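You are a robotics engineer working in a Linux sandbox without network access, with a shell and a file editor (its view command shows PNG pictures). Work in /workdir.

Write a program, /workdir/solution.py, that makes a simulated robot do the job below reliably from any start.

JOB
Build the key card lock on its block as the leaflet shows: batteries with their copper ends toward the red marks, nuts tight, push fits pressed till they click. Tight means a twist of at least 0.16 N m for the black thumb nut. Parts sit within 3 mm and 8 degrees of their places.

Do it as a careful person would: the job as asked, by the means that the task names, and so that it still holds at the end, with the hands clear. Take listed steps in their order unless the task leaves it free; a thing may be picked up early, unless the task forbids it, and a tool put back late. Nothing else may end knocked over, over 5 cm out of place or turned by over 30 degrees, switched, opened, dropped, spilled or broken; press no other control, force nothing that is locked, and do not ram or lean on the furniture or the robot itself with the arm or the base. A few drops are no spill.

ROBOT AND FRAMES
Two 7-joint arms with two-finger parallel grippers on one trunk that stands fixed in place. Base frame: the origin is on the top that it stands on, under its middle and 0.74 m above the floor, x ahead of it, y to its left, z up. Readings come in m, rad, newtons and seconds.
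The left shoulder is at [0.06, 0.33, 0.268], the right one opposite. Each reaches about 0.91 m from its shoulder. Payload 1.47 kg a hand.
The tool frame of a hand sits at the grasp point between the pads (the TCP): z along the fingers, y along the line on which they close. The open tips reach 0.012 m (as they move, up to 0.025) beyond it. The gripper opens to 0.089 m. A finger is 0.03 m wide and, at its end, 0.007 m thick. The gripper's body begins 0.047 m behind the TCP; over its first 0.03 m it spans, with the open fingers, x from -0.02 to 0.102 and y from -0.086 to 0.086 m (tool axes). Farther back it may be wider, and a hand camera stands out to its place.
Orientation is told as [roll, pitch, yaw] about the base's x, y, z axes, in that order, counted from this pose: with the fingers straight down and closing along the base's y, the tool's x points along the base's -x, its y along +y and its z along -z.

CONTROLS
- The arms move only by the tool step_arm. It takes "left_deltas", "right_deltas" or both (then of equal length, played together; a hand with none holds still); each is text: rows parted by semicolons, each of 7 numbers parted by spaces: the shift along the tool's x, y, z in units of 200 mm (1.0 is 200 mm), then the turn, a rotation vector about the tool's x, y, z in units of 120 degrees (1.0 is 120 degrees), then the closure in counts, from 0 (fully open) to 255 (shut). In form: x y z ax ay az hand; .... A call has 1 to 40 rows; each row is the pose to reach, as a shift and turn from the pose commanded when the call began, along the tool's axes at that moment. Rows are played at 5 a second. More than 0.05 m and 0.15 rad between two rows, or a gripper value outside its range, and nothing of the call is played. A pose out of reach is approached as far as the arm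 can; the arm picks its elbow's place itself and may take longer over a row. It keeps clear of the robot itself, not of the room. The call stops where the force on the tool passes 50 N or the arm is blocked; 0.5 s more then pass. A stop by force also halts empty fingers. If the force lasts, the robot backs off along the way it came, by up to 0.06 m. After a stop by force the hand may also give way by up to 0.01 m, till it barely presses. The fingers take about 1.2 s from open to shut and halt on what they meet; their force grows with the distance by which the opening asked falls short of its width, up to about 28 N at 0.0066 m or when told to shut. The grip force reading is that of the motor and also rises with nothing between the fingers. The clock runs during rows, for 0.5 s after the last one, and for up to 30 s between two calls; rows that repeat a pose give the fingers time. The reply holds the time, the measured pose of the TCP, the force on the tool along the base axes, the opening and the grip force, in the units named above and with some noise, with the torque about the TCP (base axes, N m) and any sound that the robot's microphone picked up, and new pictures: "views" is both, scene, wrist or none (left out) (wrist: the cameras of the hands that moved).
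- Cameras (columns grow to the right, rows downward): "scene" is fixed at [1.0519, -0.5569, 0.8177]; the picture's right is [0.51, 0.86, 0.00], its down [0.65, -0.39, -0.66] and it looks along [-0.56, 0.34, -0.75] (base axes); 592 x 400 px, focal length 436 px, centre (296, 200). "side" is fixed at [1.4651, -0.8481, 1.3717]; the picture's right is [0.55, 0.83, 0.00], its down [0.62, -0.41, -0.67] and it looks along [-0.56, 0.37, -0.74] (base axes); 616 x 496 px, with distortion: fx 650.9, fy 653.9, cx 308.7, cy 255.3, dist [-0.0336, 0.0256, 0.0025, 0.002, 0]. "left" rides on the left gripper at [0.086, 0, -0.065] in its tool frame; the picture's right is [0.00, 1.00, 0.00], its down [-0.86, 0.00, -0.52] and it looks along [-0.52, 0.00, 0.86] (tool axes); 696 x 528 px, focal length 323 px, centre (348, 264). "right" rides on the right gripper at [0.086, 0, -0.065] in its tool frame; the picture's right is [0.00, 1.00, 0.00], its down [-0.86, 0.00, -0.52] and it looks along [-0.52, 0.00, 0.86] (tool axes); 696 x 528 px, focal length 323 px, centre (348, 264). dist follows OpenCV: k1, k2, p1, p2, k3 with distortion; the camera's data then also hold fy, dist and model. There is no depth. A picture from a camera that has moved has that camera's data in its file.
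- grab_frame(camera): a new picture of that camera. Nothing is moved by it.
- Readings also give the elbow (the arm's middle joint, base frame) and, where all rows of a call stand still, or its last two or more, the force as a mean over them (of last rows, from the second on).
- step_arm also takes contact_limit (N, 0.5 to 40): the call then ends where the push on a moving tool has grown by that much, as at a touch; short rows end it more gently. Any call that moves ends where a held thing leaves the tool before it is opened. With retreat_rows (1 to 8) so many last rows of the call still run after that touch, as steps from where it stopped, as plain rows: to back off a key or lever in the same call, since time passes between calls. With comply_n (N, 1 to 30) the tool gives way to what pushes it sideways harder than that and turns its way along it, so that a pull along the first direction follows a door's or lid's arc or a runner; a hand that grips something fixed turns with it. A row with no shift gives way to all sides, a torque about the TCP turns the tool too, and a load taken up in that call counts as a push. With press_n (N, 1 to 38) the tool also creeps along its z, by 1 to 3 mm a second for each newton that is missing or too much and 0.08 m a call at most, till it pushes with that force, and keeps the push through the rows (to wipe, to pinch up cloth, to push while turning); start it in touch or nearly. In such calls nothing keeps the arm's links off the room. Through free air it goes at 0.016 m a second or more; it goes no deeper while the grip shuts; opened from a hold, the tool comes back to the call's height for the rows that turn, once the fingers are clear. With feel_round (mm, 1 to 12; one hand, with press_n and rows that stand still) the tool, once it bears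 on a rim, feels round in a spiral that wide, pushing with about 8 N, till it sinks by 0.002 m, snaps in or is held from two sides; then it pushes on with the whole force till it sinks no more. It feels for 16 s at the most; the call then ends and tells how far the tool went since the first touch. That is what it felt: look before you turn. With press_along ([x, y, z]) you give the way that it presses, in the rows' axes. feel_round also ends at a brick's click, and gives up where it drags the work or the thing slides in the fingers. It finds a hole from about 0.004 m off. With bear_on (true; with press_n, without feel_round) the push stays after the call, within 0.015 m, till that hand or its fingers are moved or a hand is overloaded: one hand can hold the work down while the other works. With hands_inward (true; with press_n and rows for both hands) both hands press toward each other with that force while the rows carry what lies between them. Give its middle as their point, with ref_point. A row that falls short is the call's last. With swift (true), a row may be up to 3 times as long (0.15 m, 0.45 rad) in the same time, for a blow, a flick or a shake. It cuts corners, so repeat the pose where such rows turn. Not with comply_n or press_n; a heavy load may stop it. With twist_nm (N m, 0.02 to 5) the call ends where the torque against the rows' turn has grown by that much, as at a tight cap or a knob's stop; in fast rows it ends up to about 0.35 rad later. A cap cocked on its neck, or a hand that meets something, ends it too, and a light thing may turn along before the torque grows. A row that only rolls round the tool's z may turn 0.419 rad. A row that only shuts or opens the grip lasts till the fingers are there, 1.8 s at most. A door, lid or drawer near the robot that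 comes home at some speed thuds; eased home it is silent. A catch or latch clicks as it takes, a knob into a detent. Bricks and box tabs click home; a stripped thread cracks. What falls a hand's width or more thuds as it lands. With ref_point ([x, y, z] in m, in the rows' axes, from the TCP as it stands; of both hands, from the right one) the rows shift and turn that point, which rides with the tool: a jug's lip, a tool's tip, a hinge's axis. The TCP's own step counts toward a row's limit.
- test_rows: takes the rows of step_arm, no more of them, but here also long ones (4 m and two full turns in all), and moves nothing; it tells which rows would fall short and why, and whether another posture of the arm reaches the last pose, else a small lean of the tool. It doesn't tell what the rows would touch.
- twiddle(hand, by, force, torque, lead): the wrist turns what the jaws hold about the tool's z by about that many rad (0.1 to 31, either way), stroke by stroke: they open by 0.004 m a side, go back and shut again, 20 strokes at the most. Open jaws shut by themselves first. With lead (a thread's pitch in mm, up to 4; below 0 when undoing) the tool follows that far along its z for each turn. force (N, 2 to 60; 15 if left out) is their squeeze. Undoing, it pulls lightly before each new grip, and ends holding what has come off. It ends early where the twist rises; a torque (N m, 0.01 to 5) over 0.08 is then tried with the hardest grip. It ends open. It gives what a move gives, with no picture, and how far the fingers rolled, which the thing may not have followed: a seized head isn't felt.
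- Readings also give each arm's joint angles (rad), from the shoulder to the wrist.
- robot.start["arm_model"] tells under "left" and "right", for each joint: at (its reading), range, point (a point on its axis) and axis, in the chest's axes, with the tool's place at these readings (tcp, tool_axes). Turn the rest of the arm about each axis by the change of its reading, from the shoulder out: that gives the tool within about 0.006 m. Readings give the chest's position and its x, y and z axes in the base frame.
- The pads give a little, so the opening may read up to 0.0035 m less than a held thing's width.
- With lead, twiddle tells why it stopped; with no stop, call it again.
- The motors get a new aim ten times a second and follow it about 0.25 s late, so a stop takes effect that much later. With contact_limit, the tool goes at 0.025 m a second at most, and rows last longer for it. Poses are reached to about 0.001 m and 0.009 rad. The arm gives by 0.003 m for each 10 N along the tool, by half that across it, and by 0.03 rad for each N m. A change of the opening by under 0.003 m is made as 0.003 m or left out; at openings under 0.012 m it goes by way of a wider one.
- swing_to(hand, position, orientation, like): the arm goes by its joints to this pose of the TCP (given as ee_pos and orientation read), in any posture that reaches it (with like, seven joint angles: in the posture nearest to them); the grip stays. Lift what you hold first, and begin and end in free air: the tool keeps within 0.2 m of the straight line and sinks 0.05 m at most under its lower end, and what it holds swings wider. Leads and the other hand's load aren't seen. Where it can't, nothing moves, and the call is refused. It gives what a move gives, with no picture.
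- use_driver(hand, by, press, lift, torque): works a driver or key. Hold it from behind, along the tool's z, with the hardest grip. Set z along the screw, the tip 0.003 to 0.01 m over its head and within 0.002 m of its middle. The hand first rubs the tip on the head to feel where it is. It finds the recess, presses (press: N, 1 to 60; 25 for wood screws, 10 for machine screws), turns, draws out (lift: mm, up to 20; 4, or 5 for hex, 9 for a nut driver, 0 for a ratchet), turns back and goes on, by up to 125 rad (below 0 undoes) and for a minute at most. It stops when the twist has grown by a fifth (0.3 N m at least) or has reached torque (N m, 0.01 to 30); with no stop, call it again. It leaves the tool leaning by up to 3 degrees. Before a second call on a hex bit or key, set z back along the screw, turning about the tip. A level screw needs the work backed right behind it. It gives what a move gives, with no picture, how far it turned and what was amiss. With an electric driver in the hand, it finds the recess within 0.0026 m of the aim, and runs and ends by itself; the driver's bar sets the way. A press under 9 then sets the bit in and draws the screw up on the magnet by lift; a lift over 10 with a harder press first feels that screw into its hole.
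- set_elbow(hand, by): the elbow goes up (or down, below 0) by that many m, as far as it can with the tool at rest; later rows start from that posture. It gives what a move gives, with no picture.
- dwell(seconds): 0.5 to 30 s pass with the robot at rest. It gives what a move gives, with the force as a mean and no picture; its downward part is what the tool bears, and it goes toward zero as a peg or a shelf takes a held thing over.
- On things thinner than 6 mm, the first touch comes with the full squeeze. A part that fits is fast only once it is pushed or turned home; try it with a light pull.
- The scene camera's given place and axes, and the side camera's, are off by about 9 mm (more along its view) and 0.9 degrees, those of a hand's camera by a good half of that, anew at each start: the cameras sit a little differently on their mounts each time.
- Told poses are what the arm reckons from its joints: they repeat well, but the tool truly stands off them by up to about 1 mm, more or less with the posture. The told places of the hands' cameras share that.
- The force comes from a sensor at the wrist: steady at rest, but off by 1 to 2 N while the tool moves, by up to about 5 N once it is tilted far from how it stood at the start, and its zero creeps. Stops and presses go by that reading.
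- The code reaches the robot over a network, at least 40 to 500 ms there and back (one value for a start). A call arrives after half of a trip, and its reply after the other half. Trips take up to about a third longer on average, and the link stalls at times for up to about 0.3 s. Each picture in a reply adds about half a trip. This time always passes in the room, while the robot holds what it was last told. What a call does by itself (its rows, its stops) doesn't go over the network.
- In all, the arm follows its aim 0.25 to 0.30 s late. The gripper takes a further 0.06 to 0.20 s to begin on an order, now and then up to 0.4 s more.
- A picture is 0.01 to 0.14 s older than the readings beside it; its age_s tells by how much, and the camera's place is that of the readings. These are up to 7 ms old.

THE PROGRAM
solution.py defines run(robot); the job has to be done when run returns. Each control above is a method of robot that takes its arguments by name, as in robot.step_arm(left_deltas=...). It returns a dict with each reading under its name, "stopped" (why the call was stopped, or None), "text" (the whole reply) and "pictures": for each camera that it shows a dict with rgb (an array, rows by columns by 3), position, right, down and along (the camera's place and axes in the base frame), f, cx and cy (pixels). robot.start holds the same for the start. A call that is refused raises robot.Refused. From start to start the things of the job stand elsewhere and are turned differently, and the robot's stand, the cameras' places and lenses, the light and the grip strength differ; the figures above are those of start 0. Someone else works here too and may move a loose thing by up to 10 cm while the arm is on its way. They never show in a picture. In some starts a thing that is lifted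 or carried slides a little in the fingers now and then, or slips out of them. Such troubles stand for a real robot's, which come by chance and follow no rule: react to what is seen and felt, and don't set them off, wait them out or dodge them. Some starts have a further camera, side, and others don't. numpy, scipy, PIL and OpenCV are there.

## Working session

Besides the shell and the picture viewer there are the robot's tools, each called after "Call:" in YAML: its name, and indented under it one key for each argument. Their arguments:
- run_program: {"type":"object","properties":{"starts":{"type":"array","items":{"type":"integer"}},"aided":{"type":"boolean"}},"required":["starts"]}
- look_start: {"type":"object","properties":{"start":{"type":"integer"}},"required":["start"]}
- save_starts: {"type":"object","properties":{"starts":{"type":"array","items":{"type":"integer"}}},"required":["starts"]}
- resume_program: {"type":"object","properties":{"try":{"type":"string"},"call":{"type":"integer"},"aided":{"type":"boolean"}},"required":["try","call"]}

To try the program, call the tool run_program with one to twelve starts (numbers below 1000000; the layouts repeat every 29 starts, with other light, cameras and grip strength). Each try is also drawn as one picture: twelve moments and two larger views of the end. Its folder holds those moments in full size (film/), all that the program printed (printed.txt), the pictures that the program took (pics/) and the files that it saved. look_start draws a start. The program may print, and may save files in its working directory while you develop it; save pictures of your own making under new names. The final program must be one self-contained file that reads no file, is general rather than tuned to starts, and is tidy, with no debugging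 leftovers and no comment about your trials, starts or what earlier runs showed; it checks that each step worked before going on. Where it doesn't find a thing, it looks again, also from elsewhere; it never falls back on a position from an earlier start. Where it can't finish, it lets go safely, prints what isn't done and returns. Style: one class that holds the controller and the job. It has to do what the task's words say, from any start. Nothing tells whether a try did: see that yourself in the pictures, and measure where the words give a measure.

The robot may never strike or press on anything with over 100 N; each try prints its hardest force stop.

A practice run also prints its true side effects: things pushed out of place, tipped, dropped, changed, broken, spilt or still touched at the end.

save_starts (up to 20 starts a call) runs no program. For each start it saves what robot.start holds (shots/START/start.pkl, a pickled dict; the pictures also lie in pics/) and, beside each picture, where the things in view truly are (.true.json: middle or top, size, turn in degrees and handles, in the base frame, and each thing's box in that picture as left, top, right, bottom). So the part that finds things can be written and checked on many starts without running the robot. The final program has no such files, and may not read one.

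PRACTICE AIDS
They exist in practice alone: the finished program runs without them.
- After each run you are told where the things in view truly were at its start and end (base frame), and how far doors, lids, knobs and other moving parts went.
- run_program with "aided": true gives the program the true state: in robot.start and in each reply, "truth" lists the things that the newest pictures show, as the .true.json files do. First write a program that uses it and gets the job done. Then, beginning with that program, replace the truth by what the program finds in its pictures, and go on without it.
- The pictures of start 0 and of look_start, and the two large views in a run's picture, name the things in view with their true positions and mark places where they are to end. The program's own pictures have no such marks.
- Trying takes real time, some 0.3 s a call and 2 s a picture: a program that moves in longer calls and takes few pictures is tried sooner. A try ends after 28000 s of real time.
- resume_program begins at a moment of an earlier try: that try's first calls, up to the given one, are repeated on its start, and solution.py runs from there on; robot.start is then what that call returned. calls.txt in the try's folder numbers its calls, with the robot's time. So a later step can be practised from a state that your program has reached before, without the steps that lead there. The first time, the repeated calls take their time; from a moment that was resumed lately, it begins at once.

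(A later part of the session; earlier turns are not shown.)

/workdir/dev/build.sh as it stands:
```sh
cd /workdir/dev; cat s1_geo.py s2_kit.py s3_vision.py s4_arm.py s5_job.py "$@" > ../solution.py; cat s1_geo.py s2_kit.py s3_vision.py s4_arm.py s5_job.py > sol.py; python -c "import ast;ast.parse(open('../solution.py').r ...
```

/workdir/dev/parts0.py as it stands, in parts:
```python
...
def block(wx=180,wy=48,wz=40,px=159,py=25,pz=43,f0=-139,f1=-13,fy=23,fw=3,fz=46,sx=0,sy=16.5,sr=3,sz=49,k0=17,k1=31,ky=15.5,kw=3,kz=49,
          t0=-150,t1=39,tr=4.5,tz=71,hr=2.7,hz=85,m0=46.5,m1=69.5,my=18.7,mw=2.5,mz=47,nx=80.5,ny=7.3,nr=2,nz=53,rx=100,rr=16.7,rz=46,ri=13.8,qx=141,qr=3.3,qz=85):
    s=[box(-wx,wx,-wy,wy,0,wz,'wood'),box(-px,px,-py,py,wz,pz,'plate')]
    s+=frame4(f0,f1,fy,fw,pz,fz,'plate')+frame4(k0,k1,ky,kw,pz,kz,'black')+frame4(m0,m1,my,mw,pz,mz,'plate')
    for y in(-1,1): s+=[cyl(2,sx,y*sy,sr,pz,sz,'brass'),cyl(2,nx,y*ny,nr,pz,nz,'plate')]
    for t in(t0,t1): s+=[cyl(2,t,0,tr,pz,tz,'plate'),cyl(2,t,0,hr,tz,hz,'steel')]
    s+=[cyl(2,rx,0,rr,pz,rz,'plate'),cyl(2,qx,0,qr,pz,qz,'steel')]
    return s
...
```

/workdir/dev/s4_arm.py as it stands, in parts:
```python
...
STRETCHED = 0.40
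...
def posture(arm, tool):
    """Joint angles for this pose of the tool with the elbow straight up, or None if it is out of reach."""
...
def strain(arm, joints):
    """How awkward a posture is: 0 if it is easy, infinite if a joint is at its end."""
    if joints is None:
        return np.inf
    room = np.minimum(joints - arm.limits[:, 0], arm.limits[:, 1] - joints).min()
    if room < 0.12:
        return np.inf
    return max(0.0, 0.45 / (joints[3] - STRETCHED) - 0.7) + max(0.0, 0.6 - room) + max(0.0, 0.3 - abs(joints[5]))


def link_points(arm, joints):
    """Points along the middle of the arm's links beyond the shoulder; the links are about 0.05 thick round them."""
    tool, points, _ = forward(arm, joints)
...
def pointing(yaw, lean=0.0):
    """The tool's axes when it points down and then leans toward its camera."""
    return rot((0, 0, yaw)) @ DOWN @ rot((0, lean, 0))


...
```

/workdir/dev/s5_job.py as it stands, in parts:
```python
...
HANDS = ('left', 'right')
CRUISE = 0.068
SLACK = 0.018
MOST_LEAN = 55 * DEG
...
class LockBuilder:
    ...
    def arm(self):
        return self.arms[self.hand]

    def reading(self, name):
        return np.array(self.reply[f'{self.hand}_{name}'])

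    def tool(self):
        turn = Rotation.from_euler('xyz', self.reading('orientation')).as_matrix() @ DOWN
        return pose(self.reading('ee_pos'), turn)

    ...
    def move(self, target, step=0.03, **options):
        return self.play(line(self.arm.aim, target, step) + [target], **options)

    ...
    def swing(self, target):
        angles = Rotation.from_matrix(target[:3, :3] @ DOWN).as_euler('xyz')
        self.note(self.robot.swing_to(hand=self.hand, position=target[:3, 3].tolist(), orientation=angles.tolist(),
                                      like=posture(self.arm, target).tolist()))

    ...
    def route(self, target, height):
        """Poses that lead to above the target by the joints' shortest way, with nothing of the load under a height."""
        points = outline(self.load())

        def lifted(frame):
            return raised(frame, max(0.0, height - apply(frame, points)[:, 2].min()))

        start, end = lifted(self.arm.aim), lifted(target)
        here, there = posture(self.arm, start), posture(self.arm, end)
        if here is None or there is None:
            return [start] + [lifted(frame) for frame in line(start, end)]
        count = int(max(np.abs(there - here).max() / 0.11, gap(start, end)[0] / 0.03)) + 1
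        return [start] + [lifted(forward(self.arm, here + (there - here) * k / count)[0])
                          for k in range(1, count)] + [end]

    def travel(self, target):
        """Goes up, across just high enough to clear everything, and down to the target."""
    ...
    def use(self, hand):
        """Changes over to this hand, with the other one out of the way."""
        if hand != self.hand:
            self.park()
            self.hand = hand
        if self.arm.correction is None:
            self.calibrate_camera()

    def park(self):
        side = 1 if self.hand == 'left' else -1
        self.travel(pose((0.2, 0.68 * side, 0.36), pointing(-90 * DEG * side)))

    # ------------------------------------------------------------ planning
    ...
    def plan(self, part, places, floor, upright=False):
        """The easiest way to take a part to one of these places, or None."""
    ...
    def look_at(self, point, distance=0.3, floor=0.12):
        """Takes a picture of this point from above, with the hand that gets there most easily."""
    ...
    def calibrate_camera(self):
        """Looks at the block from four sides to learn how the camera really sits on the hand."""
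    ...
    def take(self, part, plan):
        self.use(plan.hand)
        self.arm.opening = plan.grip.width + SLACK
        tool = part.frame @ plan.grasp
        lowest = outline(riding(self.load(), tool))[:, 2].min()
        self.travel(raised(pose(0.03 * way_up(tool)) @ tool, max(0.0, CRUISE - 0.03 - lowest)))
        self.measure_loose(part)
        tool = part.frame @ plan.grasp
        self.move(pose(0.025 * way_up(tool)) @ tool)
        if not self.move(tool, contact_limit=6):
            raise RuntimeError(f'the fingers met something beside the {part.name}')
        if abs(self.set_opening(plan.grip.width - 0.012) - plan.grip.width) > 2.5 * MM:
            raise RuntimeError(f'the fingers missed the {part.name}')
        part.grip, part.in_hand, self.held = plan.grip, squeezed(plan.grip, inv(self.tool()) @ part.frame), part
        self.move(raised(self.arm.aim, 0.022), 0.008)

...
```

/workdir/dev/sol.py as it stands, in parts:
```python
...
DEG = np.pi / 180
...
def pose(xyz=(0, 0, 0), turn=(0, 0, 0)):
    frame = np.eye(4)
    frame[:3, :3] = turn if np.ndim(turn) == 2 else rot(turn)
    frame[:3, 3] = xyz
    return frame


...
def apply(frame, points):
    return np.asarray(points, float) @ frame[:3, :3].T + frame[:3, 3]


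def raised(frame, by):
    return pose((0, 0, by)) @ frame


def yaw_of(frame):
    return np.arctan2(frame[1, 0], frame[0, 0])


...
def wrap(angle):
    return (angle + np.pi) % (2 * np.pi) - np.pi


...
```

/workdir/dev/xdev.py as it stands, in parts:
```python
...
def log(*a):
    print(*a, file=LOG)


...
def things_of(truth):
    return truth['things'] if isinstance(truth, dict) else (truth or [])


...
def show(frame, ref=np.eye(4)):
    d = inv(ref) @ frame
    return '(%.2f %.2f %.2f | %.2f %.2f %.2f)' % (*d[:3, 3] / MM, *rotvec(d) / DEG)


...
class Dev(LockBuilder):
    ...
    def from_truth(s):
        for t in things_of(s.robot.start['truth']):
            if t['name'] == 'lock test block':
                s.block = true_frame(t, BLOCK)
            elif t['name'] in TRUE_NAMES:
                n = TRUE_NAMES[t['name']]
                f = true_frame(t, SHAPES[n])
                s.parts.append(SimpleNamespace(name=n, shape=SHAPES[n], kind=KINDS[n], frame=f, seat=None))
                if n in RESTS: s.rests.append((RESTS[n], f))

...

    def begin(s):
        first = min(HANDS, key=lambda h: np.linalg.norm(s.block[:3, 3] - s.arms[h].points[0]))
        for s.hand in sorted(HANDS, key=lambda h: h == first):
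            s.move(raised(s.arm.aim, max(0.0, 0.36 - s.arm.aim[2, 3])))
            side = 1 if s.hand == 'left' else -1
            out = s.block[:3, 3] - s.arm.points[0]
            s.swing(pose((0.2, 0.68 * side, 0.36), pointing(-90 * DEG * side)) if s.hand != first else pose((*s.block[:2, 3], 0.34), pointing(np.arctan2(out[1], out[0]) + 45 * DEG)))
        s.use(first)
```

```bash
cd /workdir/dev && python - <<'E'
s=open('s4_arm.py').read()
s=s.replace('''    """How awkward a posture is: 0 if it is easy, infinite if a joint is at its end."""
    if joints is None:
        return np.inf
    room = np.minimum(joints - arm.limits[:, 0], arm.limits[:, 1] - joints).min()
    if room < 0.12:
        return np.inf
    return max(0.0, 0.45 / (joints[3] - STRETCHED) - 0.7) + max(0.0, 0.6 - room) + max(0.0, 0.3 - abs(joints[5]))
''','''    """How awkward a posture is: 0 if it is easy, infinite if a joint is at its end.

    The last joint is never quite at its end, since the arm can swing its elbow aside to help it."""
    if joints is None:
        return np.inf
    room = np.minimum(joints - arm.limits[:, 0], arm.limits[:, 1] - joints)
    if room[:6].min() < 0.12:
        return np.inf
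    stretch, straight_wrist = max(0.0, 0.45 / (joints[3] - STRETCHED) - 0.7), max(0.0, 0.3 - abs(joints[5]))
    return stretch + straight_wrist + max(0.0, 0.6 - room.min()) + 8 * max(0.0, 0.15 - room[6])
''')
open('s4_arm.py','w').write(s)
s=open('s5_job.py').read()
s=s.replace('''        count = int(max(np.abs(there - here).max() / 0.11''','''        here[6] += 2 * np.pi * np.round((self.reading('joint angles')[6] - here[6]) / (2 * np.pi))
        count = int(max(np.abs(there - here).max() / 0.11''')
s=s.replace('''        side = 1 if self.hand == 'left' else -1
        self.travel(pose((0.2, 0.68 * side, 0.36), pointing(-90 * DEG * side)))
''','''        self.travel(PARKED[self.hand])
''')
s=s.replace('''CRUISE = 0.068
''','''PARKED = {'left': pose((0.2, 0.68, 0.38), pointing(-90 * DEG)), 'right': pose((0.2, -0.68, 0.38), pointing(90 * DEG))}
CRUISE = 0.068
''')
s=s.replace('''        if self.arm.correction is None:
            self.calibrate_camera()

    def park''','''
    def park''')
s=s.replace('''        self.use(plan.hand)
        self.arm.opening = plan.grip''','''        self.use(plan.hand)
        if self.arm.correction is None:
            self.calibrate_camera()
        self.arm.opening = plan.grip''')
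open('s5_job.py','w').write(s)
s=open('xdev.py').read()
s=s[:s.index('    def begin(s):')]+'''    def begin(s):
        for s.hand in HANDS:
            s.move(raised(s.arm.aim, max(0.0, 0.38 - s.arm.aim[2, 3])))
            s.swing(PARKED[s.hand])
        s.hand = min(HANDS, key=lambda h: np.linalg.norm(s.block[:3, 3] - s.arms[h].points[0]))

    def keep(s, view, label):
        if view is None: return log('no view', label)
        log('VIEW', label, s.hand, show(s.tool()), s.reading('joint angles'))
        cv2.imwrite(f'k_{label}.png', np.clip(view.rgb, 0, 255).astype(np.uint8)[:, :, ::-1])
        pickle.dump(dict(label=label, camera=view.camera, told=view.told, f=view.f, centre=view.centre, tool=s.tool(), block=s.block, truth=s.robot.truth, width=float(s.reading('gripper_width'))), open(f'k_{label}.pkl', 'wb'))


'''
s=s.replace('''        for t in things_of(s.robot.start['truth']):''','''        T = things_of(s.robot.start['truth'])
        log('truth has', len(T), 'things')
        for t in T:''')
open('xdev.py','w').write(s)
E
cat > /tmp/x1.py <<'E'
def run(robot):
    import traceback
    try:
        d = Dev(robot); d.from_truth(); d.begin()
        d.keep(d.look_at(apply(d.block, (0, 0, 0.04)), 0.35, 0.33), 'block')
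        d.calibrate_camera()
        for k, x in enumerate((-0.27, 0, 0.27)):
            d.keep(d.look_at(apply(d.block, (x, -0.1, 0))), f's{k}')
        if abs(wrap(yaw_of(d.block))) > 2:
            p = apply(d.block, (-0.3, -0.06, 0.1)); out = p - d.arm.points[0]; az = np.arctan2(out[1], out[0])
            p2 = apply(d.block, (-0.1, 0, 0.12))
            for at, lean in ((p, -28), (p2, -22), (p2, 0)):
                d.travel(pose(at, pointing(az + 0.6, lean * DEG)))
                for a in (0.3, 0.15, 0.0, -0.15, -0.3):
                    t = pose(at, pointing(az + a, lean * DEG)); d.move(t)
                    log('dead zone', lean, a, show(d.tool(), t), d.reading('joint angles'), 'mine', posture(d.arm, t))
                d.move(pose(at, pointing(az + 0.6, lean * DEG)))
    except Exception:
        log(traceback.format_exc()); print('EXC')
E
sh build.sh xdev.py /tmp/x1.py; python t_plan.py 0 22 2>&1 | cut -c1-150 | grep -v "nut\|cover"
```

```text
truth has 16 things
== start 0
PLAN holder right cost 0.75 lean 0/0 x-axis [ 1. -0. -0.] tip [-0.    0.    5.25] 0.1 s at 0 s
PLAN battery right cost 1.88 lean 0/0 x-axis [ 1. -0.  0.] tip [ 0.  -0.   2.5] 0.3 s at 0 s
PLAN battery right cost 0.91 lean 0/0 x-axis [ 1. -0.  0.] tip [ 0.  -0.   2.5] 0.3 s at 0 s
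PLAN battery right cost 0.94 lean 0/0 x-axis [ 1. -0.  0.] tip [ 0.  -0.   2.5] 0.3 s at 0 s
PLAN battery right cost 2.44 lean 8/8 x-axis [ 0.99 -0.    0.13] tip [ 4.36 -0.    4.55] 0.3 s at 0 s
PLAN reader right cost 0.01 lean 0/0 x-axis [ 1. -0. -0.] tip [ 3.   0.  13.1] 0.1 s at 0 s
PLAN motor right cost 0.59 lean 0/0 x-axis [ 1. -0. -0.] tip [-0.  0.  6.] 0.0 s at 0 s
PLAN follower right cost 2.05 lean 30/30 x-axis [ 0.87 -0.    0.5 ] tip [12.39  0.   12.04] 0.1 s at 0 s
PLAN spindle right cost 1.11 lean 23/23 x-axis [ 0.92 -0.    0.38] tip [ 9.47  0.   33.83] 0.2 s at 0 s
PLAN turn right cost 0.80 lean 7/7 x-axis [ 0.99 -0.    0.13] tip [ 0.72  0.   12.55] 0.1 s at 0 s
PLAN lever right cost 3.54 lean 45/45 x-axis [-0.  1.  0.] tip [  6.36 -27.    26.64] 0.4 s at 0 s
truth has 16 things
== start 22
PLAN holder left cost 1.68 lean 15/15 x-axis [-0.97 -0.    0.26] tip [-1.55  0.    9.09] 0.1 s at 0 s
PLAN battery left cost 3.01 lean 8/8 x-axis [0.99 0.   0.13] tip [ 4.36 -0.    4.55] 0.3 s at 0 s
PLAN battery left cost 1.05 lean 7/7 x-axis [-0.99 -0.    0.13] tip [-4.36  0.    4.55] 0.3 s at 0 s
PLAN battery left cost 3.28 lean 22/22 x-axis [-0.92 -0.    0.38] tip [-7.04  0.    8.29] 0.2 s at 0 s
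PLAN battery left cost 4.93 lean 23/23 x-axis [0.92 0.   0.38] tip [7.04 0.   8.29] 0.3 s at 0 s
PLAN reader left cost 0.01 lean 0/0 x-axis [-1. -0. -0.] tip [ 3.   0.  13.1] 0.0 s at 0 s
PLAN motor left cost 0.59 lean 0/0 x-axis [-1. -0. -0.] tip [0. 0. 6.] 0.0 s at 0 s
PLAN follower left cost 1.73 lean 8/8 x-axis [-0.99 -0.   -0.13] tip [11.49  0.    6.47] 0.1 s at 0 s
PLAN spindle left cost 0.66 lean 8/8 x-axis [-0.99 -0.   -0.13] tip [ 2.46  0.   29.98] 0.2 s at 0 s
PLAN turn left cost 0.52 lean 0/0 x-axis [-1. -0. -0.] tip [ 0.   0.  10.5] 0.0 s at 0 s
PLAN lever left cost 1.00 lean 21/21 x-axis [-0.07 -0.97  0.25] tip [  2.25 -29.33  24.6 ] 0.2 s at 0 s
```

Call:
run_program:
  starts: [2,5,9,10,13,17,20,22,24,26]
  aided: true

```text
start 2: the program ran to its end; ended at 47 s after 20 calls; force stops 0; side effects: none; picture: runs/018_start2/film.png
truly, at the start (base frame, m): lock test block middle [0.574, -0.222, 0.051], turned -4.0 degrees; brass follower middle [0.811, -0.268, 0.015], turned -24.0 degrees; square spindle middle [0.81, -0.355, 0.033], turned -4.0 degrees; lock cover middle [0.565, -0.339, 0.025], turned -4.0 degrees; battery holder middle [0.278, -0.355, 0.016], turned 0.0 degrees; lock battery middle [0.243, -0.225, 0.015], turned -4.0 degrees; lock battery middle [0.328, -0.232, 0.015], turned 176.0 degrees; lock battery middle [0.239, -0.28, 0.015], turned 176.0 degrees; lock battery middle [0.324, -0.287, 0.015], turned -4.0 degrees; card reader module middle [0.421, -0.411, 0.019], turned -4.0 degrees; clutch motor middle [0.499, -0.417, 0.017], turned 66.0 degrees; black thumb nut middle [0.584, -0.423, 0.015], turned -4.0 degrees; black thumb nut middle [0.646, -0.428, 0.015], turned -4.0 degrees; lever handle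 middle [0.887, -0.329, 0.029], turned -4.0 degrees; privacy turn middle [0.714, -0.433, 0.02], turned 26.0 degrees; door lock leaflet middle [0.664, 0.001, 0.133], turned -9.0 degrees
truly, at the end (base frame, m): lock test block middle [0.574, -0.222, 0.051], turned -4.0 degrees; brass follower middle [0.811, -0.268, 0.015], turned -24.0 degrees; square spindle middle [0.81, -0.355, 0.033], turned -4.0 degrees; lock cover middle [0.565, -0.339, 0.025], turned -4.0 degrees; battery holder middle [0.278, -0.355, 0.016], turned 0.0 degrees; lock battery middle [0.243, -0.225, 0.015], turned -4.0 degrees; lock battery middle [0.328, -0.232, 0.015], turned 176.0 degrees; lock battery middle [0.239, -0.28, 0.015], turned 176.0 degrees; lock battery middle [0.324, -0.287, 0.015], turned -4.0 degrees; card reader module middle [0.421, -0.411, 0.019], turned -4.0 degrees; clutch motor middle [0.499, -0.417, 0.017], turned 66.0 degrees; black thumb nut middle [0.584, -0.423, 0.015], turned -4.0 degrees; black thumb nut middle [0.646, -0.428, 0.015], turned -4.0 degrees; lever handle middle [0.887, -0.329, 0.029], turned -4.0 degrees; privacy turn middle [0.714, -0.433, 0.02], turned 26.0 degrees; door lock kit board middle [0.568, -0.297, 0.016], turned -4.0 degrees

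start 5: the program ran to its end; ended at 46 s after 20 calls; force stops 0; side effects: none; picture: runs/018_start5/film.png
truly, at the start (base frame, m): lock test block middle [0.537, -0.228, 0.051], turned -5.0 degrees; brass follower middle [0.773, -0.275, 0.015], turned -25.0 degrees; square spindle middle [0.772, -0.362, 0.033], turned -5.0 degrees; lock cover middle [0.527, -0.344, 0.025], turned -5.0 degrees; battery holder middle [0.24, -0.359, 0.016], turned -1.0 degrees; lock battery middle [0.205, -0.229, 0.015], turned -5.0 degrees; lock battery middle [0.29, -0.236, 0.015], turned 175.0 degrees; lock battery middle [0.201, -0.284, 0.015], turned 175.0 degrees; lock battery middle [0.286, -0.291, 0.015], turned -5.0 degrees; card reader module middle [0.382, -0.416, 0.019], turned -5.0 degrees; clutch motor middle [0.461, -0.422, 0.017], turned 65.0 degrees; black thumb nut middle [0.545, -0.429, 0.015], turned -5.0 degrees; black thumb nut middle [0.607, -0.434, 0.015], turned -5.0 degrees; lever handle middle [0.849, -0.337, 0.029], turned -5.0 degrees; privacy turn middle [0.675, -0.439, 0.02], turned 25.0 degrees; door lock leaflet middle [0.591, 0.017, 0.133], turned -9.0 degrees
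truly, at the end (base frame, m): lock test block middle [0.537, -0.228, 0.051], turned -5.0 degrees; brass follower middle [0.773, -0.275, 0.015], turned -25.0 degrees; square spindle middle [0.772, -0.362, 0.033], turned -5.0 degrees; lock cover middle [0.527, -0.344, 0.025], turned -5.0 degrees; battery holder middle [0.24, -0.359, 0.016], turned -1.0 degrees; lock battery middle [0.205, -0.229, 0.015], turned -5.0 degrees; lock battery middle [0.29, -0.236, 0.015], turned 175.0 degrees; lock battery middle [0.201, -0.284, 0.015], turned 175.0 degrees; lock battery middle [0.286, -0.291, 0.015], turned -5.0 degrees; card reader module middle [0.382, -0.416, 0.019], turned -5.0 degrees; clutch motor middle [0.461, -0.422, 0.017], turned 65.0 degrees; black thumb nut middle [0.545, -0.429, 0.015], turned -5.0 degrees; black thumb nut middle [0.607, -0.434, 0.015], turned -5.0 degrees; lever handle middle [0.849, -0.337, 0.029], turned -5.0 degrees; privacy turn middle [0.675, -0.439, 0.02], turned 25.0 degrees; door lock kit board middle [0.531, -0.302, 0.016], turned -5.0 degrees

start 9: the program ran to its end; ended at 54 s after 21 calls; force stops 0; side effects: none; picture: runs/018_start9/film.png
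truly, at the start (base frame, m): lock test block middle [0.528, 0.159, 0.051], turned 81.0 degrees; brass follower middle [0.594, 0.391, 0.015], turned 61.0 degrees; square spindle middle [0.681, 0.382, 0.033], turned 81.0 degrees; lock cover middle [0.643, 0.14, 0.025], turned 81.0 degrees; battery holder middle [0.635, -0.147, 0.016], turned 85.0 degrees; lock battery middle [0.503, -0.171, 0.015], turned 81.0 degrees; lock battery middle [0.516, -0.087, 0.015], turned -99.0 degrees; lock battery middle [0.557, -0.18, 0.015], turned -99.0 degrees; lock battery middle [0.571, -0.096, 0.015], turned 81.0 degrees; card reader module middle [0.703, -0.01, 0.019], turned 81.0 degrees; clutch motor middle [0.716, 0.068, 0.017], turned 151.0 degrees; black thumb nut middle [0.729, 0.152, 0.015], turned 81.0 degrees; black thumb nut middle [0.739, 0.213, 0.015], turned 81.0 degrees; lever handle middle [0.662, 0.461, 0.029], turned 81.0 degrees; privacy turn middle [0.75, 0.28, 0.02], turned 111.0 degrees; door lock leaflet middle [0.29, 0.328, 0.133], turned 88.0 degrees
truly, at the end (base frame, m): lock test block middle [0.528, 0.159, 0.051], turned 81.0 degrees; brass follower middle [0.594, 0.391, 0.015], turned 61.0 degrees; square spindle middle [0.681, 0.382, 0.033], turned 81.0 degrees; lock cover middle [0.643, 0.14, 0.025], turned 81.0 degrees; battery holder middle [0.635, -0.147, 0.016], turned 85.0 degrees; lock battery middle [0.503, -0.171, 0.015], turned 81.0 degrees; lock battery middle [0.516, -0.087, 0.015], turned -99.0 degrees; lock battery middle [0.557, -0.18, 0.015], turned -99.0 degrees; lock battery middle [0.571, -0.096, 0.015], turned 81.0 degrees; card reader module middle [0.703, -0.01, 0.019], turned 81.0 degrees; clutch motor middle [0.716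, 0.068, 0.017], turned 151.0 degrees; black thumb nut middle [0.729, 0.152, 0.015], turned 81.0 degrees; black thumb nut middle [0.739, 0.213, 0.015], turned 81.0 degrees; lever handle middle [0.662, 0.461, 0.029], turned 81.0 degrees; privacy turn middle [0.75, 0.28, 0.02], turned 111.0 degrees; door lock kit board middle [0.602, 0.147, 0.016], turned 81.0 degrees

start 10: the program ran to its end; ended at 46 s after 20 calls; force stops 0; side effects: none; picture: runs/018_start10/film.png
truly, at the start (base frame, m): lock test block middle [0.537, -0.238, 0.051], turned -6.0 degrees; brass follower middle [0.773, -0.289, 0.015], turned -26.0 degrees; square spindle middle [0.77, -0.376, 0.033], turned -6.0 degrees; lock cover middle [0.526, -0.354, 0.025], turned -6.0 degrees; battery holder middle [0.239, -0.364, 0.016], turned -2.0 degrees; lock battery middle [0.206, -0.234, 0.015], turned -6.0 degrees; lock battery middle [0.291, -0.242, 0.015], turned 174.0 degrees; lock battery middle [0.201, -0.288, 0.015], turned 174.0 degrees; lock battery middle [0.286, -0.297, 0.015], turned -6.0 degrees; card reader module middle [0.38, -0.423, 0.019], turned -6.0 degrees; clutch motor middle [0.458, -0.431, 0.017], turned 64.0 degrees; black thumb nut middle [0.543, -0.439, 0.015], turned -6.0 degrees; black thumb nut middle [0.605, -0.445, 0.015], turned -6.0 degrees; lever handle middle [0.848, -0.353, 0.029], turned -6.0 degrees; privacy turn middle [0.672, -0.452, 0.02], turned 24.0 degrees; door lock kit board middle [0.53, -0.312, 0.016], turned -6.0 degrees
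truly, at the end (base frame, m): lock test block middle [0.537, -0.238, 0.051], turned -6.0 degrees; brass follower middle [0.773, -0.289, 0.015], turned -26.0 degrees; square spindle middle [0.77, -0.376, 0.033], turned -6.0 degrees; lock cover middle [0.526, -0.354, 0.025], turned -6.0 degrees; battery holder middle [0.239, -0.364, 0.016], turned -2.0 degrees; lock battery middle [0.206, -0.234, 0.015], turned -6.0 degrees; lock battery middle [0.291, -0.242, 0.015], turned 174.0 degrees; lock battery middle [0.201, -0.288, 0.015], turned 174.0 degrees; lock battery middle [0.286, -0.297, 0.015], turned -6.0 degrees; card reader module middle [0.38, -0.423, 0.019], turned -6.0 degrees; clutch motor middle [0.458, -0.431, 0.017], turned 64.0 degrees; black thumb nut middle [0.543, -0.439, 0.015], turned -6.0 degrees; black thumb nut middle [0.605, -0.445, 0.015], turned -6.0 degrees; lever handle middle [0.848, -0.353, 0.029], turned -6.0 degrees; privacy turn middle [0.672, -0.452, 0.02], turned 24.0 degrees; door lock kit board middle [0.53, -0.312, 0.016], turned -6.0 degrees

start 13: the program ran to its end; ended at 44 s after 20 calls; force stops 0; side effects: none; picture: runs/018_start13/film.png
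truly, at the start (base frame, m): lock test block middle [0.552, -0.199, 0.051], turned 1.0 degrees; brass follower middle [0.792, -0.225, 0.015], turned -19.0 degrees; square spindle middle [0.798, -0.312, 0.033], turned 1.0 degrees; lock cover middle [0.553, -0.316, 0.025], turned 1.0 degrees; battery holder middle [0.269, -0.358, 0.016], turned 5.0 degrees; lock battery middle [0.222, -0.231, 0.015], turned 1.0 degrees; lock battery middle [0.307, -0.23, 0.015], turned -179.0 degrees; lock battery middle [0.223, -0.286, 0.015], turned -179.0 degrees; lock battery middle [0.308, -0.285, 0.015], turned 1.0 degrees; card reader module middle [0.415, -0.401, 0.019], turned 1.0 degrees; clutch motor middle [0.494, -0.4, 0.017], turned 71.0 degrees; black thumb nut middle [0.579, -0.399, 0.015], turned 1.0 degrees; black thumb nut middle [0.641, -0.398, 0.015], turned 1.0 degrees; lever handle middle [0.873, -0.28, 0.029], turned 1.0 degrees; privacy turn middle [0.709, -0.398, 0.02], turned 31.0 degrees; door lock leaflet middle [0.608, 0.074, 0.133], turned 4.0 degrees
truly, at the end (base frame, m): lock test block middle [0.552, -0.199, 0.051], turned 1.0 degrees; brass follower middle [0.792, -0.225, 0.015], turned -19.0 degrees; square spindle middle [0.798, -0.312, 0.033], turned 1.0 degrees; lock cover middle [0.553, -0.316, 0.025], turned 1.0 degrees; battery holder middle [0.269, -0.358, 0.016], turned 5.0 degrees; lock battery middle [0.222, -0.231, 0.015], turned 1.0 degrees; lock battery middle [0.307, -0.23, 0.015], turned -179.0 degrees; lock battery middle [0.223, -0.286, 0.015], turned -179.0 degrees; lock battery middle [0.308, -0.285, 0.015], turned 1.0 degrees; card reader module middle [0.415, -0.401, 0.019], turned 1.0 degrees; clutch motor middle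 [0.494, -0.4, 0.017], turned 71.0 degrees; black thumb nut middle [0.579, -0.399, 0.015], turned 1.0 degrees; black thumb nut middle [0.641, -0.398, 0.015], turned 1.0 degrees; lever handle middle [0.873, -0.28, 0.029], turned 1.0 degrees; privacy turn middle [0.709, -0.398, 0.02], turned 31.0 degrees; door lock kit board middle [0.553, -0.274, 0.016], turned 1.0 degrees

start 17: the program ran to its end; ended at 47 s after 20 calls; force stops 0; side effects: none; picture: runs/018_start17/film.png
truly, at the start (base frame, m): lock test block middle [0.544, -0.107, 0.051], turned 4.0 degrees; brass follower middle [0.786, -0.118, 0.015], turned -16.0 degrees; square spindle middle [0.797, -0.204, 0.033], turned 4.0 degrees; lock cover middle [0.553, -0.223, 0.025], turned 4.0 degrees; battery holder middle [0.271, -0.282, 0.016], turned 8.0 degrees; lock battery middle [0.217, -0.158, 0.015], turned 4.0 degrees; lock battery middle [0.302, -0.152, 0.015], turned -176.0 degrees; lock battery middle [0.221, -0.213, 0.015], turned -176.0 degrees; lock battery middle [0.306, -0.207, 0.015], turned 4.0 degrees; card reader module middle [0.42, -0.316, 0.019], turned 4.0 degrees; clutch motor middle [0.499, -0.31, 0.017], turned 74.0 degrees; black thumb nut middle [0.583, -0.304, 0.015], turned 4.0 degrees; black thumb nut middle [0.645, -0.3, 0.015], turned 4.0 degrees; lever handle middle [0.869, -0.168, 0.029], turned 4.0 degrees; privacy turn middle [0.713, -0.295, 0.02], turned 34.0 degrees; door lock leaflet middle [0.581, 0.142, 0.133], turned 12.0 degrees
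truly, at the end (base frame, m): lock test block middle [0.544, -0.107, 0.051], turned 4.0 degrees; brass follower middle [0.786, -0.118, 0.015], turned -16.0 degrees; square spindle middle [0.797, -0.204, 0.033], turned 4.0 degrees; lock cover middle [0.553, -0.223, 0.025], turned 4.0 degrees; battery holder middle [0.271, -0.282, 0.016], turned 8.0 degrees; lock battery middle [0.217, -0.158, 0.015], turned 4.0 degrees; lock battery middle [0.302, -0.152, 0.015], turned -176.0 degrees; lock battery middle [0.221, -0.213, 0.015], turned -176.0 degrees; lock battery middle [0.306, -0.207, 0.015], turned 4.0 degrees; card reader module middle [0.42, -0.316, 0.019], turned 4.0 degrees; clutch motor middle [0.499, -0.31, 0.017], turned 74.0 degrees; black thumb nut middle [0.583, -0.304, 0.015], turned 4.0 degrees; black thumb nut middle [0.645, -0.3, 0.015], turned 4.0 degrees; lever handle middle [0.869, -0.168, 0.029], turned 4.0 degrees; privacy turn middle [0.713, -0.295, 0.02], turned 34.0 degrees; door lock kit board middle [0.55, -0.182, 0.016], turned 4.0 degrees

start 20: the program ran to its end; ended at 47 s after 20 calls; force stops 0; side effects: none; picture: runs/018_start20/film.png
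truly, at the start (base frame, m): lock test block middle [0.486, -0.204, 0.051], turned 96.0 degrees; brass follower middle [0.49, 0.038, 0.015], turned 76.0 degrees; square spindle middle [0.576, 0.052, 0.033], turned 96.0 degrees; lock cover middle [0.603, -0.192, 0.025], turned 96.0 degrees; battery holder middle [0.669, -0.472, 0.016], turned 100.0 degrees; lock battery middle [0.547, -0.529, 0.015], turned 96.0 degrees; lock battery middle [0.539, -0.445, 0.015], turned -84.0 degrees; lock battery middle [0.602, -0.524, 0.015], turned -84.0 degrees; lock battery middle [0.594, -0.439, 0.015], turned 96.0 degrees; card reader module middle [0.699, -0.322, 0.019], turned 96.0 degrees; clutch motor middle [0.691, -0.243, 0.017], turned 166.0 degrees; black thumb nut middle [0.683, -0.159, 0.015], turned 96.0 degrees; black thumb nut middle [0.676, -0.097, 0.015], turned 96.0 degrees; lever handle middle [0.537, 0.123, 0.029], turned 96.0 degrees; privacy turn middle [0.669, -0.029, 0.02], turned 126.0 degrees; door lock leaflet middle [0.218, -0.26, 0.133], turned 97.0 degrees
truly, at the end (base frame, m): lock test block middle [0.486, -0.204, 0.051], turned 96.0 degrees; brass follower middle [0.49, 0.038, 0.015], turned 76.0 degrees; square spindle middle [0.576, 0.052, 0.033], turned 96.0 degrees; lock cover middle [0.603, -0.192, 0.025], turned 96.0 degrees; battery holder middle [0.669, -0.472, 0.016], turned 100.0 degrees; lock battery middle [0.547, -0.529, 0.015], turned 96.0 degrees; lock battery middle [0.539, -0.445, 0.015], turned -84.0 degrees; lock battery middle [0.602, -0.524, 0.015], turned -84.0 degrees; lock battery middle [0.594, -0.439, 0.015], turned 96.0 degrees; card reader module middle [0.699, -0.322, 0.019], turned 96.0 degrees; clutch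 motor middle [0.691, -0.243, 0.017], turned 166.0 degrees; black thumb nut middle [0.683, -0.159, 0.015], turned 96.0 degrees; black thumb nut middle [0.676, -0.097, 0.015], turned 96.0 degrees; lever handle middle [0.537, 0.123, 0.029], turned 96.0 degrees; privacy turn middle [0.669, -0.029, 0.02], turned 126.0 degrees; door lock kit board middle [0.561, -0.196, 0.016], turned 96.0 degrees

start 22: the program ran to its end; ended at 96 s after 43 calls; force stops 0; side effects: none; picture: runs/018_start22/film.png
truly, at the start (base frame, m): lock test block middle [0.474, 0.083, 0.051], turned 164.0 degrees; brass follower middle [0.251, 0.175, 0.015], turned 144.0 degrees; square spindle middle [0.269, 0.26, 0.033], turned 164.0 degrees; lock cover middle [0.506, 0.195, 0.025], turned 164.0 degrees; battery holder middle [0.79, 0.155, 0.016], turned 168.0 degrees; lock battery middle [0.799, 0.02, 0.015], turned 164.0 degrees; lock battery middle [0.717, 0.043, 0.015], turned -16.0 degrees; lock battery middle [0.814, 0.073, 0.015], turned -16.0 degrees; lock battery middle [0.732, 0.096, 0.015], turned 164.0 degrees; card reader module middle [0.662, 0.238, 0.019], turned 164.0 degrees; clutch motor middle [0.586, 0.259, 0.017], turned -126.0 degrees; black thumb nut middle [0.504, 0.282, 0.015], turned 164.0 degrees; black thumb nut middle [0.444, 0.299, 0.015], turned 164.0 degrees; lever handle middle [0.189, 0.251, 0.029], turned 164.0 degrees; privacy turn middle [0.379, 0.317, 0.02], turned -166.0 degrees; door lock leaflet middle [0.354, -0.122, 0.133], turned 166.0 degrees
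truly, at the end (base frame, m): lock test block middle [0.474, 0.083, 0.051], turned 164.0 degrees; brass follower middle [0.251, 0.175, 0.015], turned 144.0 degrees; square spindle middle [0.269, 0.26, 0.033], turned 164.0 degrees; lock cover middle [0.506, 0.195, 0.025], turned 164.0 degrees; battery holder middle [0.79, 0.155, 0.016], turned 168.0 degrees; lock battery middle [0.799, 0.02, 0.015], turned 164.0 degrees; lock battery middle [0.717, 0.043, 0.015], turned -16.0 degrees; lock battery middle [0.814, 0.073, 0.015], turned -16.0 degrees; lock battery middle [0.732, 0.096, 0.015], turned 164.0 degrees; card reader module middle [0.662, 0.238, 0.019], turned 164.0 degrees; clutch motor middle [0.586, 0.259, 0.017], turned -126.0 degrees; black thumb nut middle [0.504, 0.282, 0.015], turned 164.0 degrees; black thumb nut middle [0.444, 0.299, 0.015], turned 164.0 degrees; lever handle middle [0.189, 0.251, 0.029], turned 164.0 degrees; privacy turn middle [0.379, 0.317, 0.02], turned -166.0 degrees; door lock kit board middle [0.494, 0.155, 0.016], turned 164.0 degrees

start 24: the program ran to its end; ended at 54 s after 20 calls; force stops 0; side effects: none; picture: runs/018_start24/film.png
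truly, at the start (base frame, m): lock test block middle [0.576, -0.198, 0.051], turned 1.0 degrees; brass follower middle [0.817, -0.223, 0.015], turned -19.0 degrees; square spindle middle [0.823, -0.309, 0.033], turned 1.0 degrees; lock cover middle [0.578, -0.315, 0.025], turned 1.0 degrees; battery holder middle [0.294, -0.357, 0.016], turned 5.0 degrees; lock battery middle [0.247, -0.231, 0.015], turned 1.0 degrees; lock battery middle [0.332, -0.23, 0.015], turned -179.0 degrees; lock battery middle [0.248, -0.286, 0.015], turned -179.0 degrees; lock battery middle [0.333, -0.285, 0.015], turned 1.0 degrees; card reader module middle [0.44, -0.4, 0.019], turned 1.0 degrees; clutch motor middle [0.519, -0.399, 0.017], turned 71.0 degrees; black thumb nut middle [0.604, -0.398, 0.015], turned 1.0 degrees; black thumb nut middle [0.666, -0.397, 0.015], turned 1.0 degrees; lever handle middle [0.898, -0.277, 0.029], turned 1.0 degrees; privacy turn middle [0.734, -0.396, 0.02], turned 31.0 degrees; door lock leaflet middle [0.646, 0.063, 0.133], turned -15.0 degrees
truly, at the end (base frame, m): lock test block middle [0.576, -0.198, 0.051], turned 1.0 degrees; brass follower middle [0.817, -0.223, 0.015], turned -19.0 degrees; square spindle middle [0.823, -0.309, 0.033], turned 1.0 degrees; lock cover middle [0.578, -0.315, 0.025], turned 1.0 degrees; battery holder middle [0.294, -0.357, 0.016], turned 5.0 degrees; lock battery middle [0.247, -0.231, 0.015], turned 1.0 degrees; lock battery middle [0.332, -0.23, 0.015], turned -179.0 degrees; lock battery middle [0.248, -0.286, 0.015], turned -179.0 degrees; lock battery middle [0.333, -0.285, 0.015], turned 1.0 degrees; card reader module middle [0.44, -0.4, 0.019], turned 1.0 degrees; clutch motor middle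 [0.519, -0.399, 0.017], turned 71.0 degrees; black thumb nut middle [0.604, -0.398, 0.015], turned 1.0 degrees; black thumb nut middle [0.666, -0.397, 0.015], turned 1.0 degrees; lever handle middle [0.898, -0.277, 0.029], turned 1.0 degrees; privacy turn middle [0.734, -0.396, 0.02], turned 31.0 degrees; door lock kit board middle [0.578, -0.273, 0.016], turned 1.0 degrees

start 26: the program ran to its end; ended at 49 s after 20 calls; force stops 0; side effects: none; picture: runs/018_start26/film.png
truly, at the start (base frame, m): lock test block middle [0.614, -0.24, 0.051], turned -7.0 degrees; brass follower middle [0.849, -0.295, 0.015], turned -27.0 degrees; square spindle middle [0.844, -0.382, 0.033], turned -7.0 degrees; lock cover middle [0.601, -0.356, 0.025], turned -7.0 degrees; battery holder middle [0.313, -0.361, 0.016], turned -3.0 degrees; lock battery middle [0.283, -0.23, 0.015], turned -7.0 degrees; lock battery middle [0.367, -0.24, 0.015], turned 173.0 degrees; lock battery middle [0.277, -0.285, 0.015], turned 173.0 degrees; lock battery middle [0.361, -0.295, 0.015], turned -7.0 degrees; card reader module middle [0.453, -0.423, 0.019], turned -7.0 degrees; clutch motor middle [0.532, -0.432, 0.017], turned 63.0 degrees; black thumb nut middle [0.616, -0.441, 0.015], turned -7.0 degrees; black thumb nut middle [0.678, -0.448, 0.015], turned -7.0 degrees; lever handle middle [0.922, -0.359, 0.029], turned -7.0 degrees; privacy turn middle [0.745, -0.456, 0.02], turned 23.0 degrees; door lock leaflet middle [0.666, 0.009, 0.133], turned -8.0 degrees
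truly, at the end (base frame, m): lock test block middle [0.614, -0.24, 0.051], turned -7.0 degrees; brass follower middle [0.849, -0.295, 0.015], turned -27.0 degrees; square spindle middle [0.844, -0.382, 0.033], turned -7.0 degrees; lock cover middle [0.601, -0.356, 0.025], turned -7.0 degrees; battery holder middle [0.313, -0.361, 0.016], turned -3.0 degrees; lock battery middle [0.283, -0.23, 0.015], turned -7.0 degrees; lock battery middle [0.367, -0.24, 0.015], turned 173.0 degrees; lock battery middle [0.277, -0.285, 0.015], turned 173.0 degrees; lock battery middle [0.361, -0.295, 0.015], turned -7.0 degrees; card reader module middle [0.453, -0.423, 0.019], turned -7.0 degrees; clutch motor middle [0.532, -0.432, 0.017], turned 63.0 degrees; black thumb nut middle [0.616, -0.441, 0.015], turned -7.0 degrees; black thumb nut middle [0.678, -0.448, 0.015], turned -7.0 degrees; lever handle middle [0.922, -0.359, 0.029], turned -7.0 degrees; privacy turn middle [0.745, -0.456, 0.02], turned 23.0 degrees; door lock kit board middle [0.606, -0.314, 0.016], turned -7.0 degrees
```

```bash
cd /workdir/runs; for n in 2 5 9 10 13 17 20 22 24 26; do echo -n "$n: "; stat -c '%y' 018_start$n/solution.py 018_start$n/dev.txt | cut -c12-19 | tr '\n' ' '; grep -h "CAL" 018_start$n/dev.txt;  grep -h calibrate_camera 018_start$n/dev.txt | grep -o "share ...." | tr '\n' ' '; echo; done; grep -h "dead zone\|\[.*\] .*[a-z]" 018_start22/dev.txt | cut -c1-230;  grep -h "^    \[" 018_start*/dev.txt | cut -c1-200
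```

```text
2: 15:28:37 15:29:44 CAL right (-4.04 3.24 -6.09 | 0.57 0.46 0.36) block (574.35 -221.82 8.00 | 0.00 0.00 -3.74)
share 0.57 share 0.67 share 0.52 share 0.64 
5: 15:29:28 15:30:39 CAL right (-1.39 1.06 -6.60 | -0.07 0.24 0.14) block (536.57 -227.80 8.00 | 0.00 0.00 -4.31)
share 0.61 share 0.75 share 0.65 share 0.72 
9: 15:29:08 15:30:22 CAL left (1.12 2.34 -0.00 | -0.22 -0.26 -0.16) block (528.10 159.83 8.00 | 0.00 0.00 80.71)
share 0.59 share 0.68 share 0.69 share 0.77 
10: 15:28:37 15:29:42 CAL right (2.10 -7.59 7.97 | 0.10 0.05 0.03) block (537.91 -237.52 8.00 | 0.00 0.00 -5.29)
share 0.38 share 0.77 share 0.60 share 0.69 
13: 15:28:35 15:29:41 CAL right (0.98 9.15 -2.13 | -0.11 0.25 0.07) block (552.51 -198.66 8.00 | 0.00 0.00 0.77)
share 0.62 share 0.73 share 0.64 share 0.69 
17: 15:28:36 15:29:48 CAL right (2.06 0.31 -4.36 | -0.33 0.22 0.06) block (544.07 -105.70 8.00 | 0.00 0.00 4.84)
share 0.70 share 0.82 share 0.64 share 0.75 
20: 15:29:04 15:30:14 CAL right (3.42 2.17 2.01 | 0.30 -0.32 -0.21) block (486.35 -203.31 8.00 | 0.00 0.00 95.99)
share 0.60 share 0.62 share 0.75 share 0.55 
22: 15:29:06 15:31:17 CAL left (-2.92 3.16 8.35 | 0.11 0.03 0.10) block (473.74 81.75 8.00 | 0.00 0.00 164.50)
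share 0.78 share 0.63 share 0.73 share 0.70 
24: 15:29:34 15:30:59 CAL right (-0.63 2.77 -5.52 | 0.09 0.05 0.06) block (577.31 -198.47 8.00 | 0.00 0.00 0.53)
share 0.55 share 0.61 share 0.51 share 0.58 
26: 15:29:00 15:30:07 CAL right (-2.38 2.05 -6.30 | -0.37 0.46 0.30) block (613.60 -239.95 8.00 | 0.00 0.00 -6.52)
share 0.73 share 0.84 share 0.67 share 0.84 
dead zone -28 0.3 (-0.40 0.80 -0.35 | -0.02 -0.07 -0.05) [-2.56 -0.91  2.85  1.26  0.09  0.54 -2.82] mine [ 0.38  0.89  0.    1.25 -0.29  0.56 -2.61]
dead zone -28 0.15 (0.49 -0.17 0.42 | -0.14 0.04 0.06) [-2.63 -0.89  2.94  1.28  0.11  0.5  -3.01] mine [ 0.37  0.87  0.    1.28 -0.16  0.51 -2.86]
    [26 step_arm] left hand out of reach, approached as far as the arm can: row 2 (row 2: joint 3, 7 at its end (1 is at the shoulder); short by 0.001 m and 0.07 rad)
dead zone -28 0.0 (0.16 -0.71 0.03 | -2.28 -0.07 -3.74) [-2.69 -0.87  3.03  1.29  0.06  0.49 -3.08] mine [ 0.36  0.87  0.    1.29 -0.    0.49 -3.14]
    [27 step_arm] left hand out of reach, approached as far as the arm can: row 1 (row 1: joint 3, 7 at its end (1 is at the shoulder); short by 0.001 m and 0.105 rad)
dead zone -28 -0.15 (-0.31 -1.94 0.84 | -6.34 0.27 -10.68) [-2.7  -0.88  3.04  1.28  0.05  0.5  -3.08] mine [0.35 0.87 0.   1.28 0.15 0.51 2.86]
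    [28 step_arm] left hand out of reach, approached as far as the arm can: row 1 (row 1: joint 3, 7 at its end (1 is at the shoulder); short by 0.001 m and 0.087 rad)
dead zone -28 -0.3 (-0.18 -2.53 0.43 | -10.36 0.32 -18.28) [-2.7  -0.87  3.04  1.29  0.05  0.5  -3.08] mine [0.34 0.89 0.   1.25 0.29 0.56 2.61]
dead zone -22 0.3 (-0.22 0.57 -0.12 | -0.00 -0.29 0.27) [-2.12 -0.34  2.63  2.1  -0.06  0.4  -2.59] mine [ 0.52  0.3   0.    2.08 -0.4   0.44 -2.35]
dead zone -22 0.15 (-0.03 0.59 0.12 | -0.09 0.11 0.06) [-2.21 -0.32  2.72  2.12  0.01  0.37 -2.81] mine [ 0.51  0.29  0.    2.11 -0.3   0.38 -2.59]
dead zone -22 0.0 (0.25 0.30 0.01 | -0.16 0.23 0.16) [-2.31 -0.3   2.81  2.13  0.09  0.35 -3.05] mine [ 0.5   0.29  0.    2.13 -0.15  0.35 -2.87]
    [34 step_arm] left hand out of reach, approached as far as the arm can: row 2 (row 2: joint 3, 7 at its end (1 is at the shoulder); short by 0.002 m and 0.052 rad)
dead zone -22 -0.15 (0.44 -1.71 0.25 | -2.10 -0.21 -2.49) [-2.56 -0.28  3.06  2.14 -0.05  0.33 -3.05] mine [0.49 0.28 0.   2.14 0.02 0.34 3.11]
    [35 step_arm] left hand out of reach, approached as far as the arm can: row 1 (row 1: joint 3, 7 at its end (1 is at the shoulder); short by 0.002 m and 0.087 rad)
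dead zone -22 -0.3 (-0.50 -2.82 0.53 | -5.16 -0.08 -10.03) [-2.57 -0.28  3.07  2.14 -0.04  0.33 -3.06] mine [0.49 0.29 0.   2.13 0.18 0.35 2.81]
dead zone 0 0.3 (0.42 0.24 -0.20 | 0.11 -0.29 -0.05) [-2.29 -0.5   2.71  1.72  0.24  0.98 -2.86] mine [ 0.49  0.46  0.    1.71  0.    0.96 -2.71]
dead zone 0 0.15 (-0.28 0.12 1.00 | 0.11 0.00 0.01) [-2.3  -0.5   2.73  1.71  0.23  0.98 -3.01] mine [ 0.49  0.46  0.    1.71  0.    0.96 -2.86]
dead zone 0 0.0 (0.06 0.15 0.30 | -0.29 0.11 -0.05) [-2.51 -0.47  2.98  1.71  0.08  0.97 -3.06] mine [ 0.49  0.46  0.    1.71  0.    0.96 -3.01]
    [41 step_arm] left hand out of reach, approached as far as the arm can: row 2 (row 2: joint 3, 7 at its end (1 is at the shoulder); short by 0.002 m and 0.105 rad)
dead zone 0 -0.15 (0.03 -2.01 -0.10 | -1.09 0.06 -6.01) [-2.56 -0.47  3.05  1.71  0.02  0.97 -3.06] mine [0.49 0.46 0.   1.71 0.   0.96 3.13]
    [42 step_arm] left hand out of reach, approached as far as the arm can: row 1 (row 1: joint 3, 7 at its end (1 is at the shoulder); short by 0.002 m and 0.07 rad)
dead zone 0 -0.3 (-0.51 -3.44 0.10 | -1.08 0.13 -14.09) [-2.56 -0.47  3.06  1.71  0.02  0.97 -3.07] mine [0.49 0.46 0.   1.71 0.   0.96 2.98]
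    [26 step_arm] left hand out of reach, approached as far as the arm can: row 2 (row 2: joint 3, 7 at its end (1 is at the shoulder); short by 0.001 m and 0.07 rad)
    [27 step_arm] left hand out of reach, approached as far as the arm can: row 1 (row 1: joint 3, 7 at its end (1 is at the shoulder); short by 0.001 m and 0.105 rad)
    [28 step_arm] left hand out of reach, approached as far as the arm can: row 1 (row 1: joint 3, 7 at its end (1 is at the shoulder); short by 0.001 m and 0.087 rad)
    [34 step_arm] left hand out of reach, approached as far as the arm can: row 2 (row 2: joint 3, 7 at its end (1 is at the shoulder); short by 0.002 m and 0.052 rad)
    [35 step_arm] left hand out of reach, approached as far as the arm can: row 1 (row 1: joint 3, 7 at its end (1 is at the shoulder); short by 0.002 m and 0.087 rad)
    [41 step_arm] left hand out of reach, approached as far as the arm can: row 2 (row 2: joint 3, 7 at its end (1 is at the shoulder); short by 0.002 m and 0.105 rad)
    [42 step_arm] left hand out of reach, approached as far as the arm can: row 1 (row 1: joint 3, 7 at its end (1 is at the shoulder); short by 0.002 m and 0.07 rad)
```

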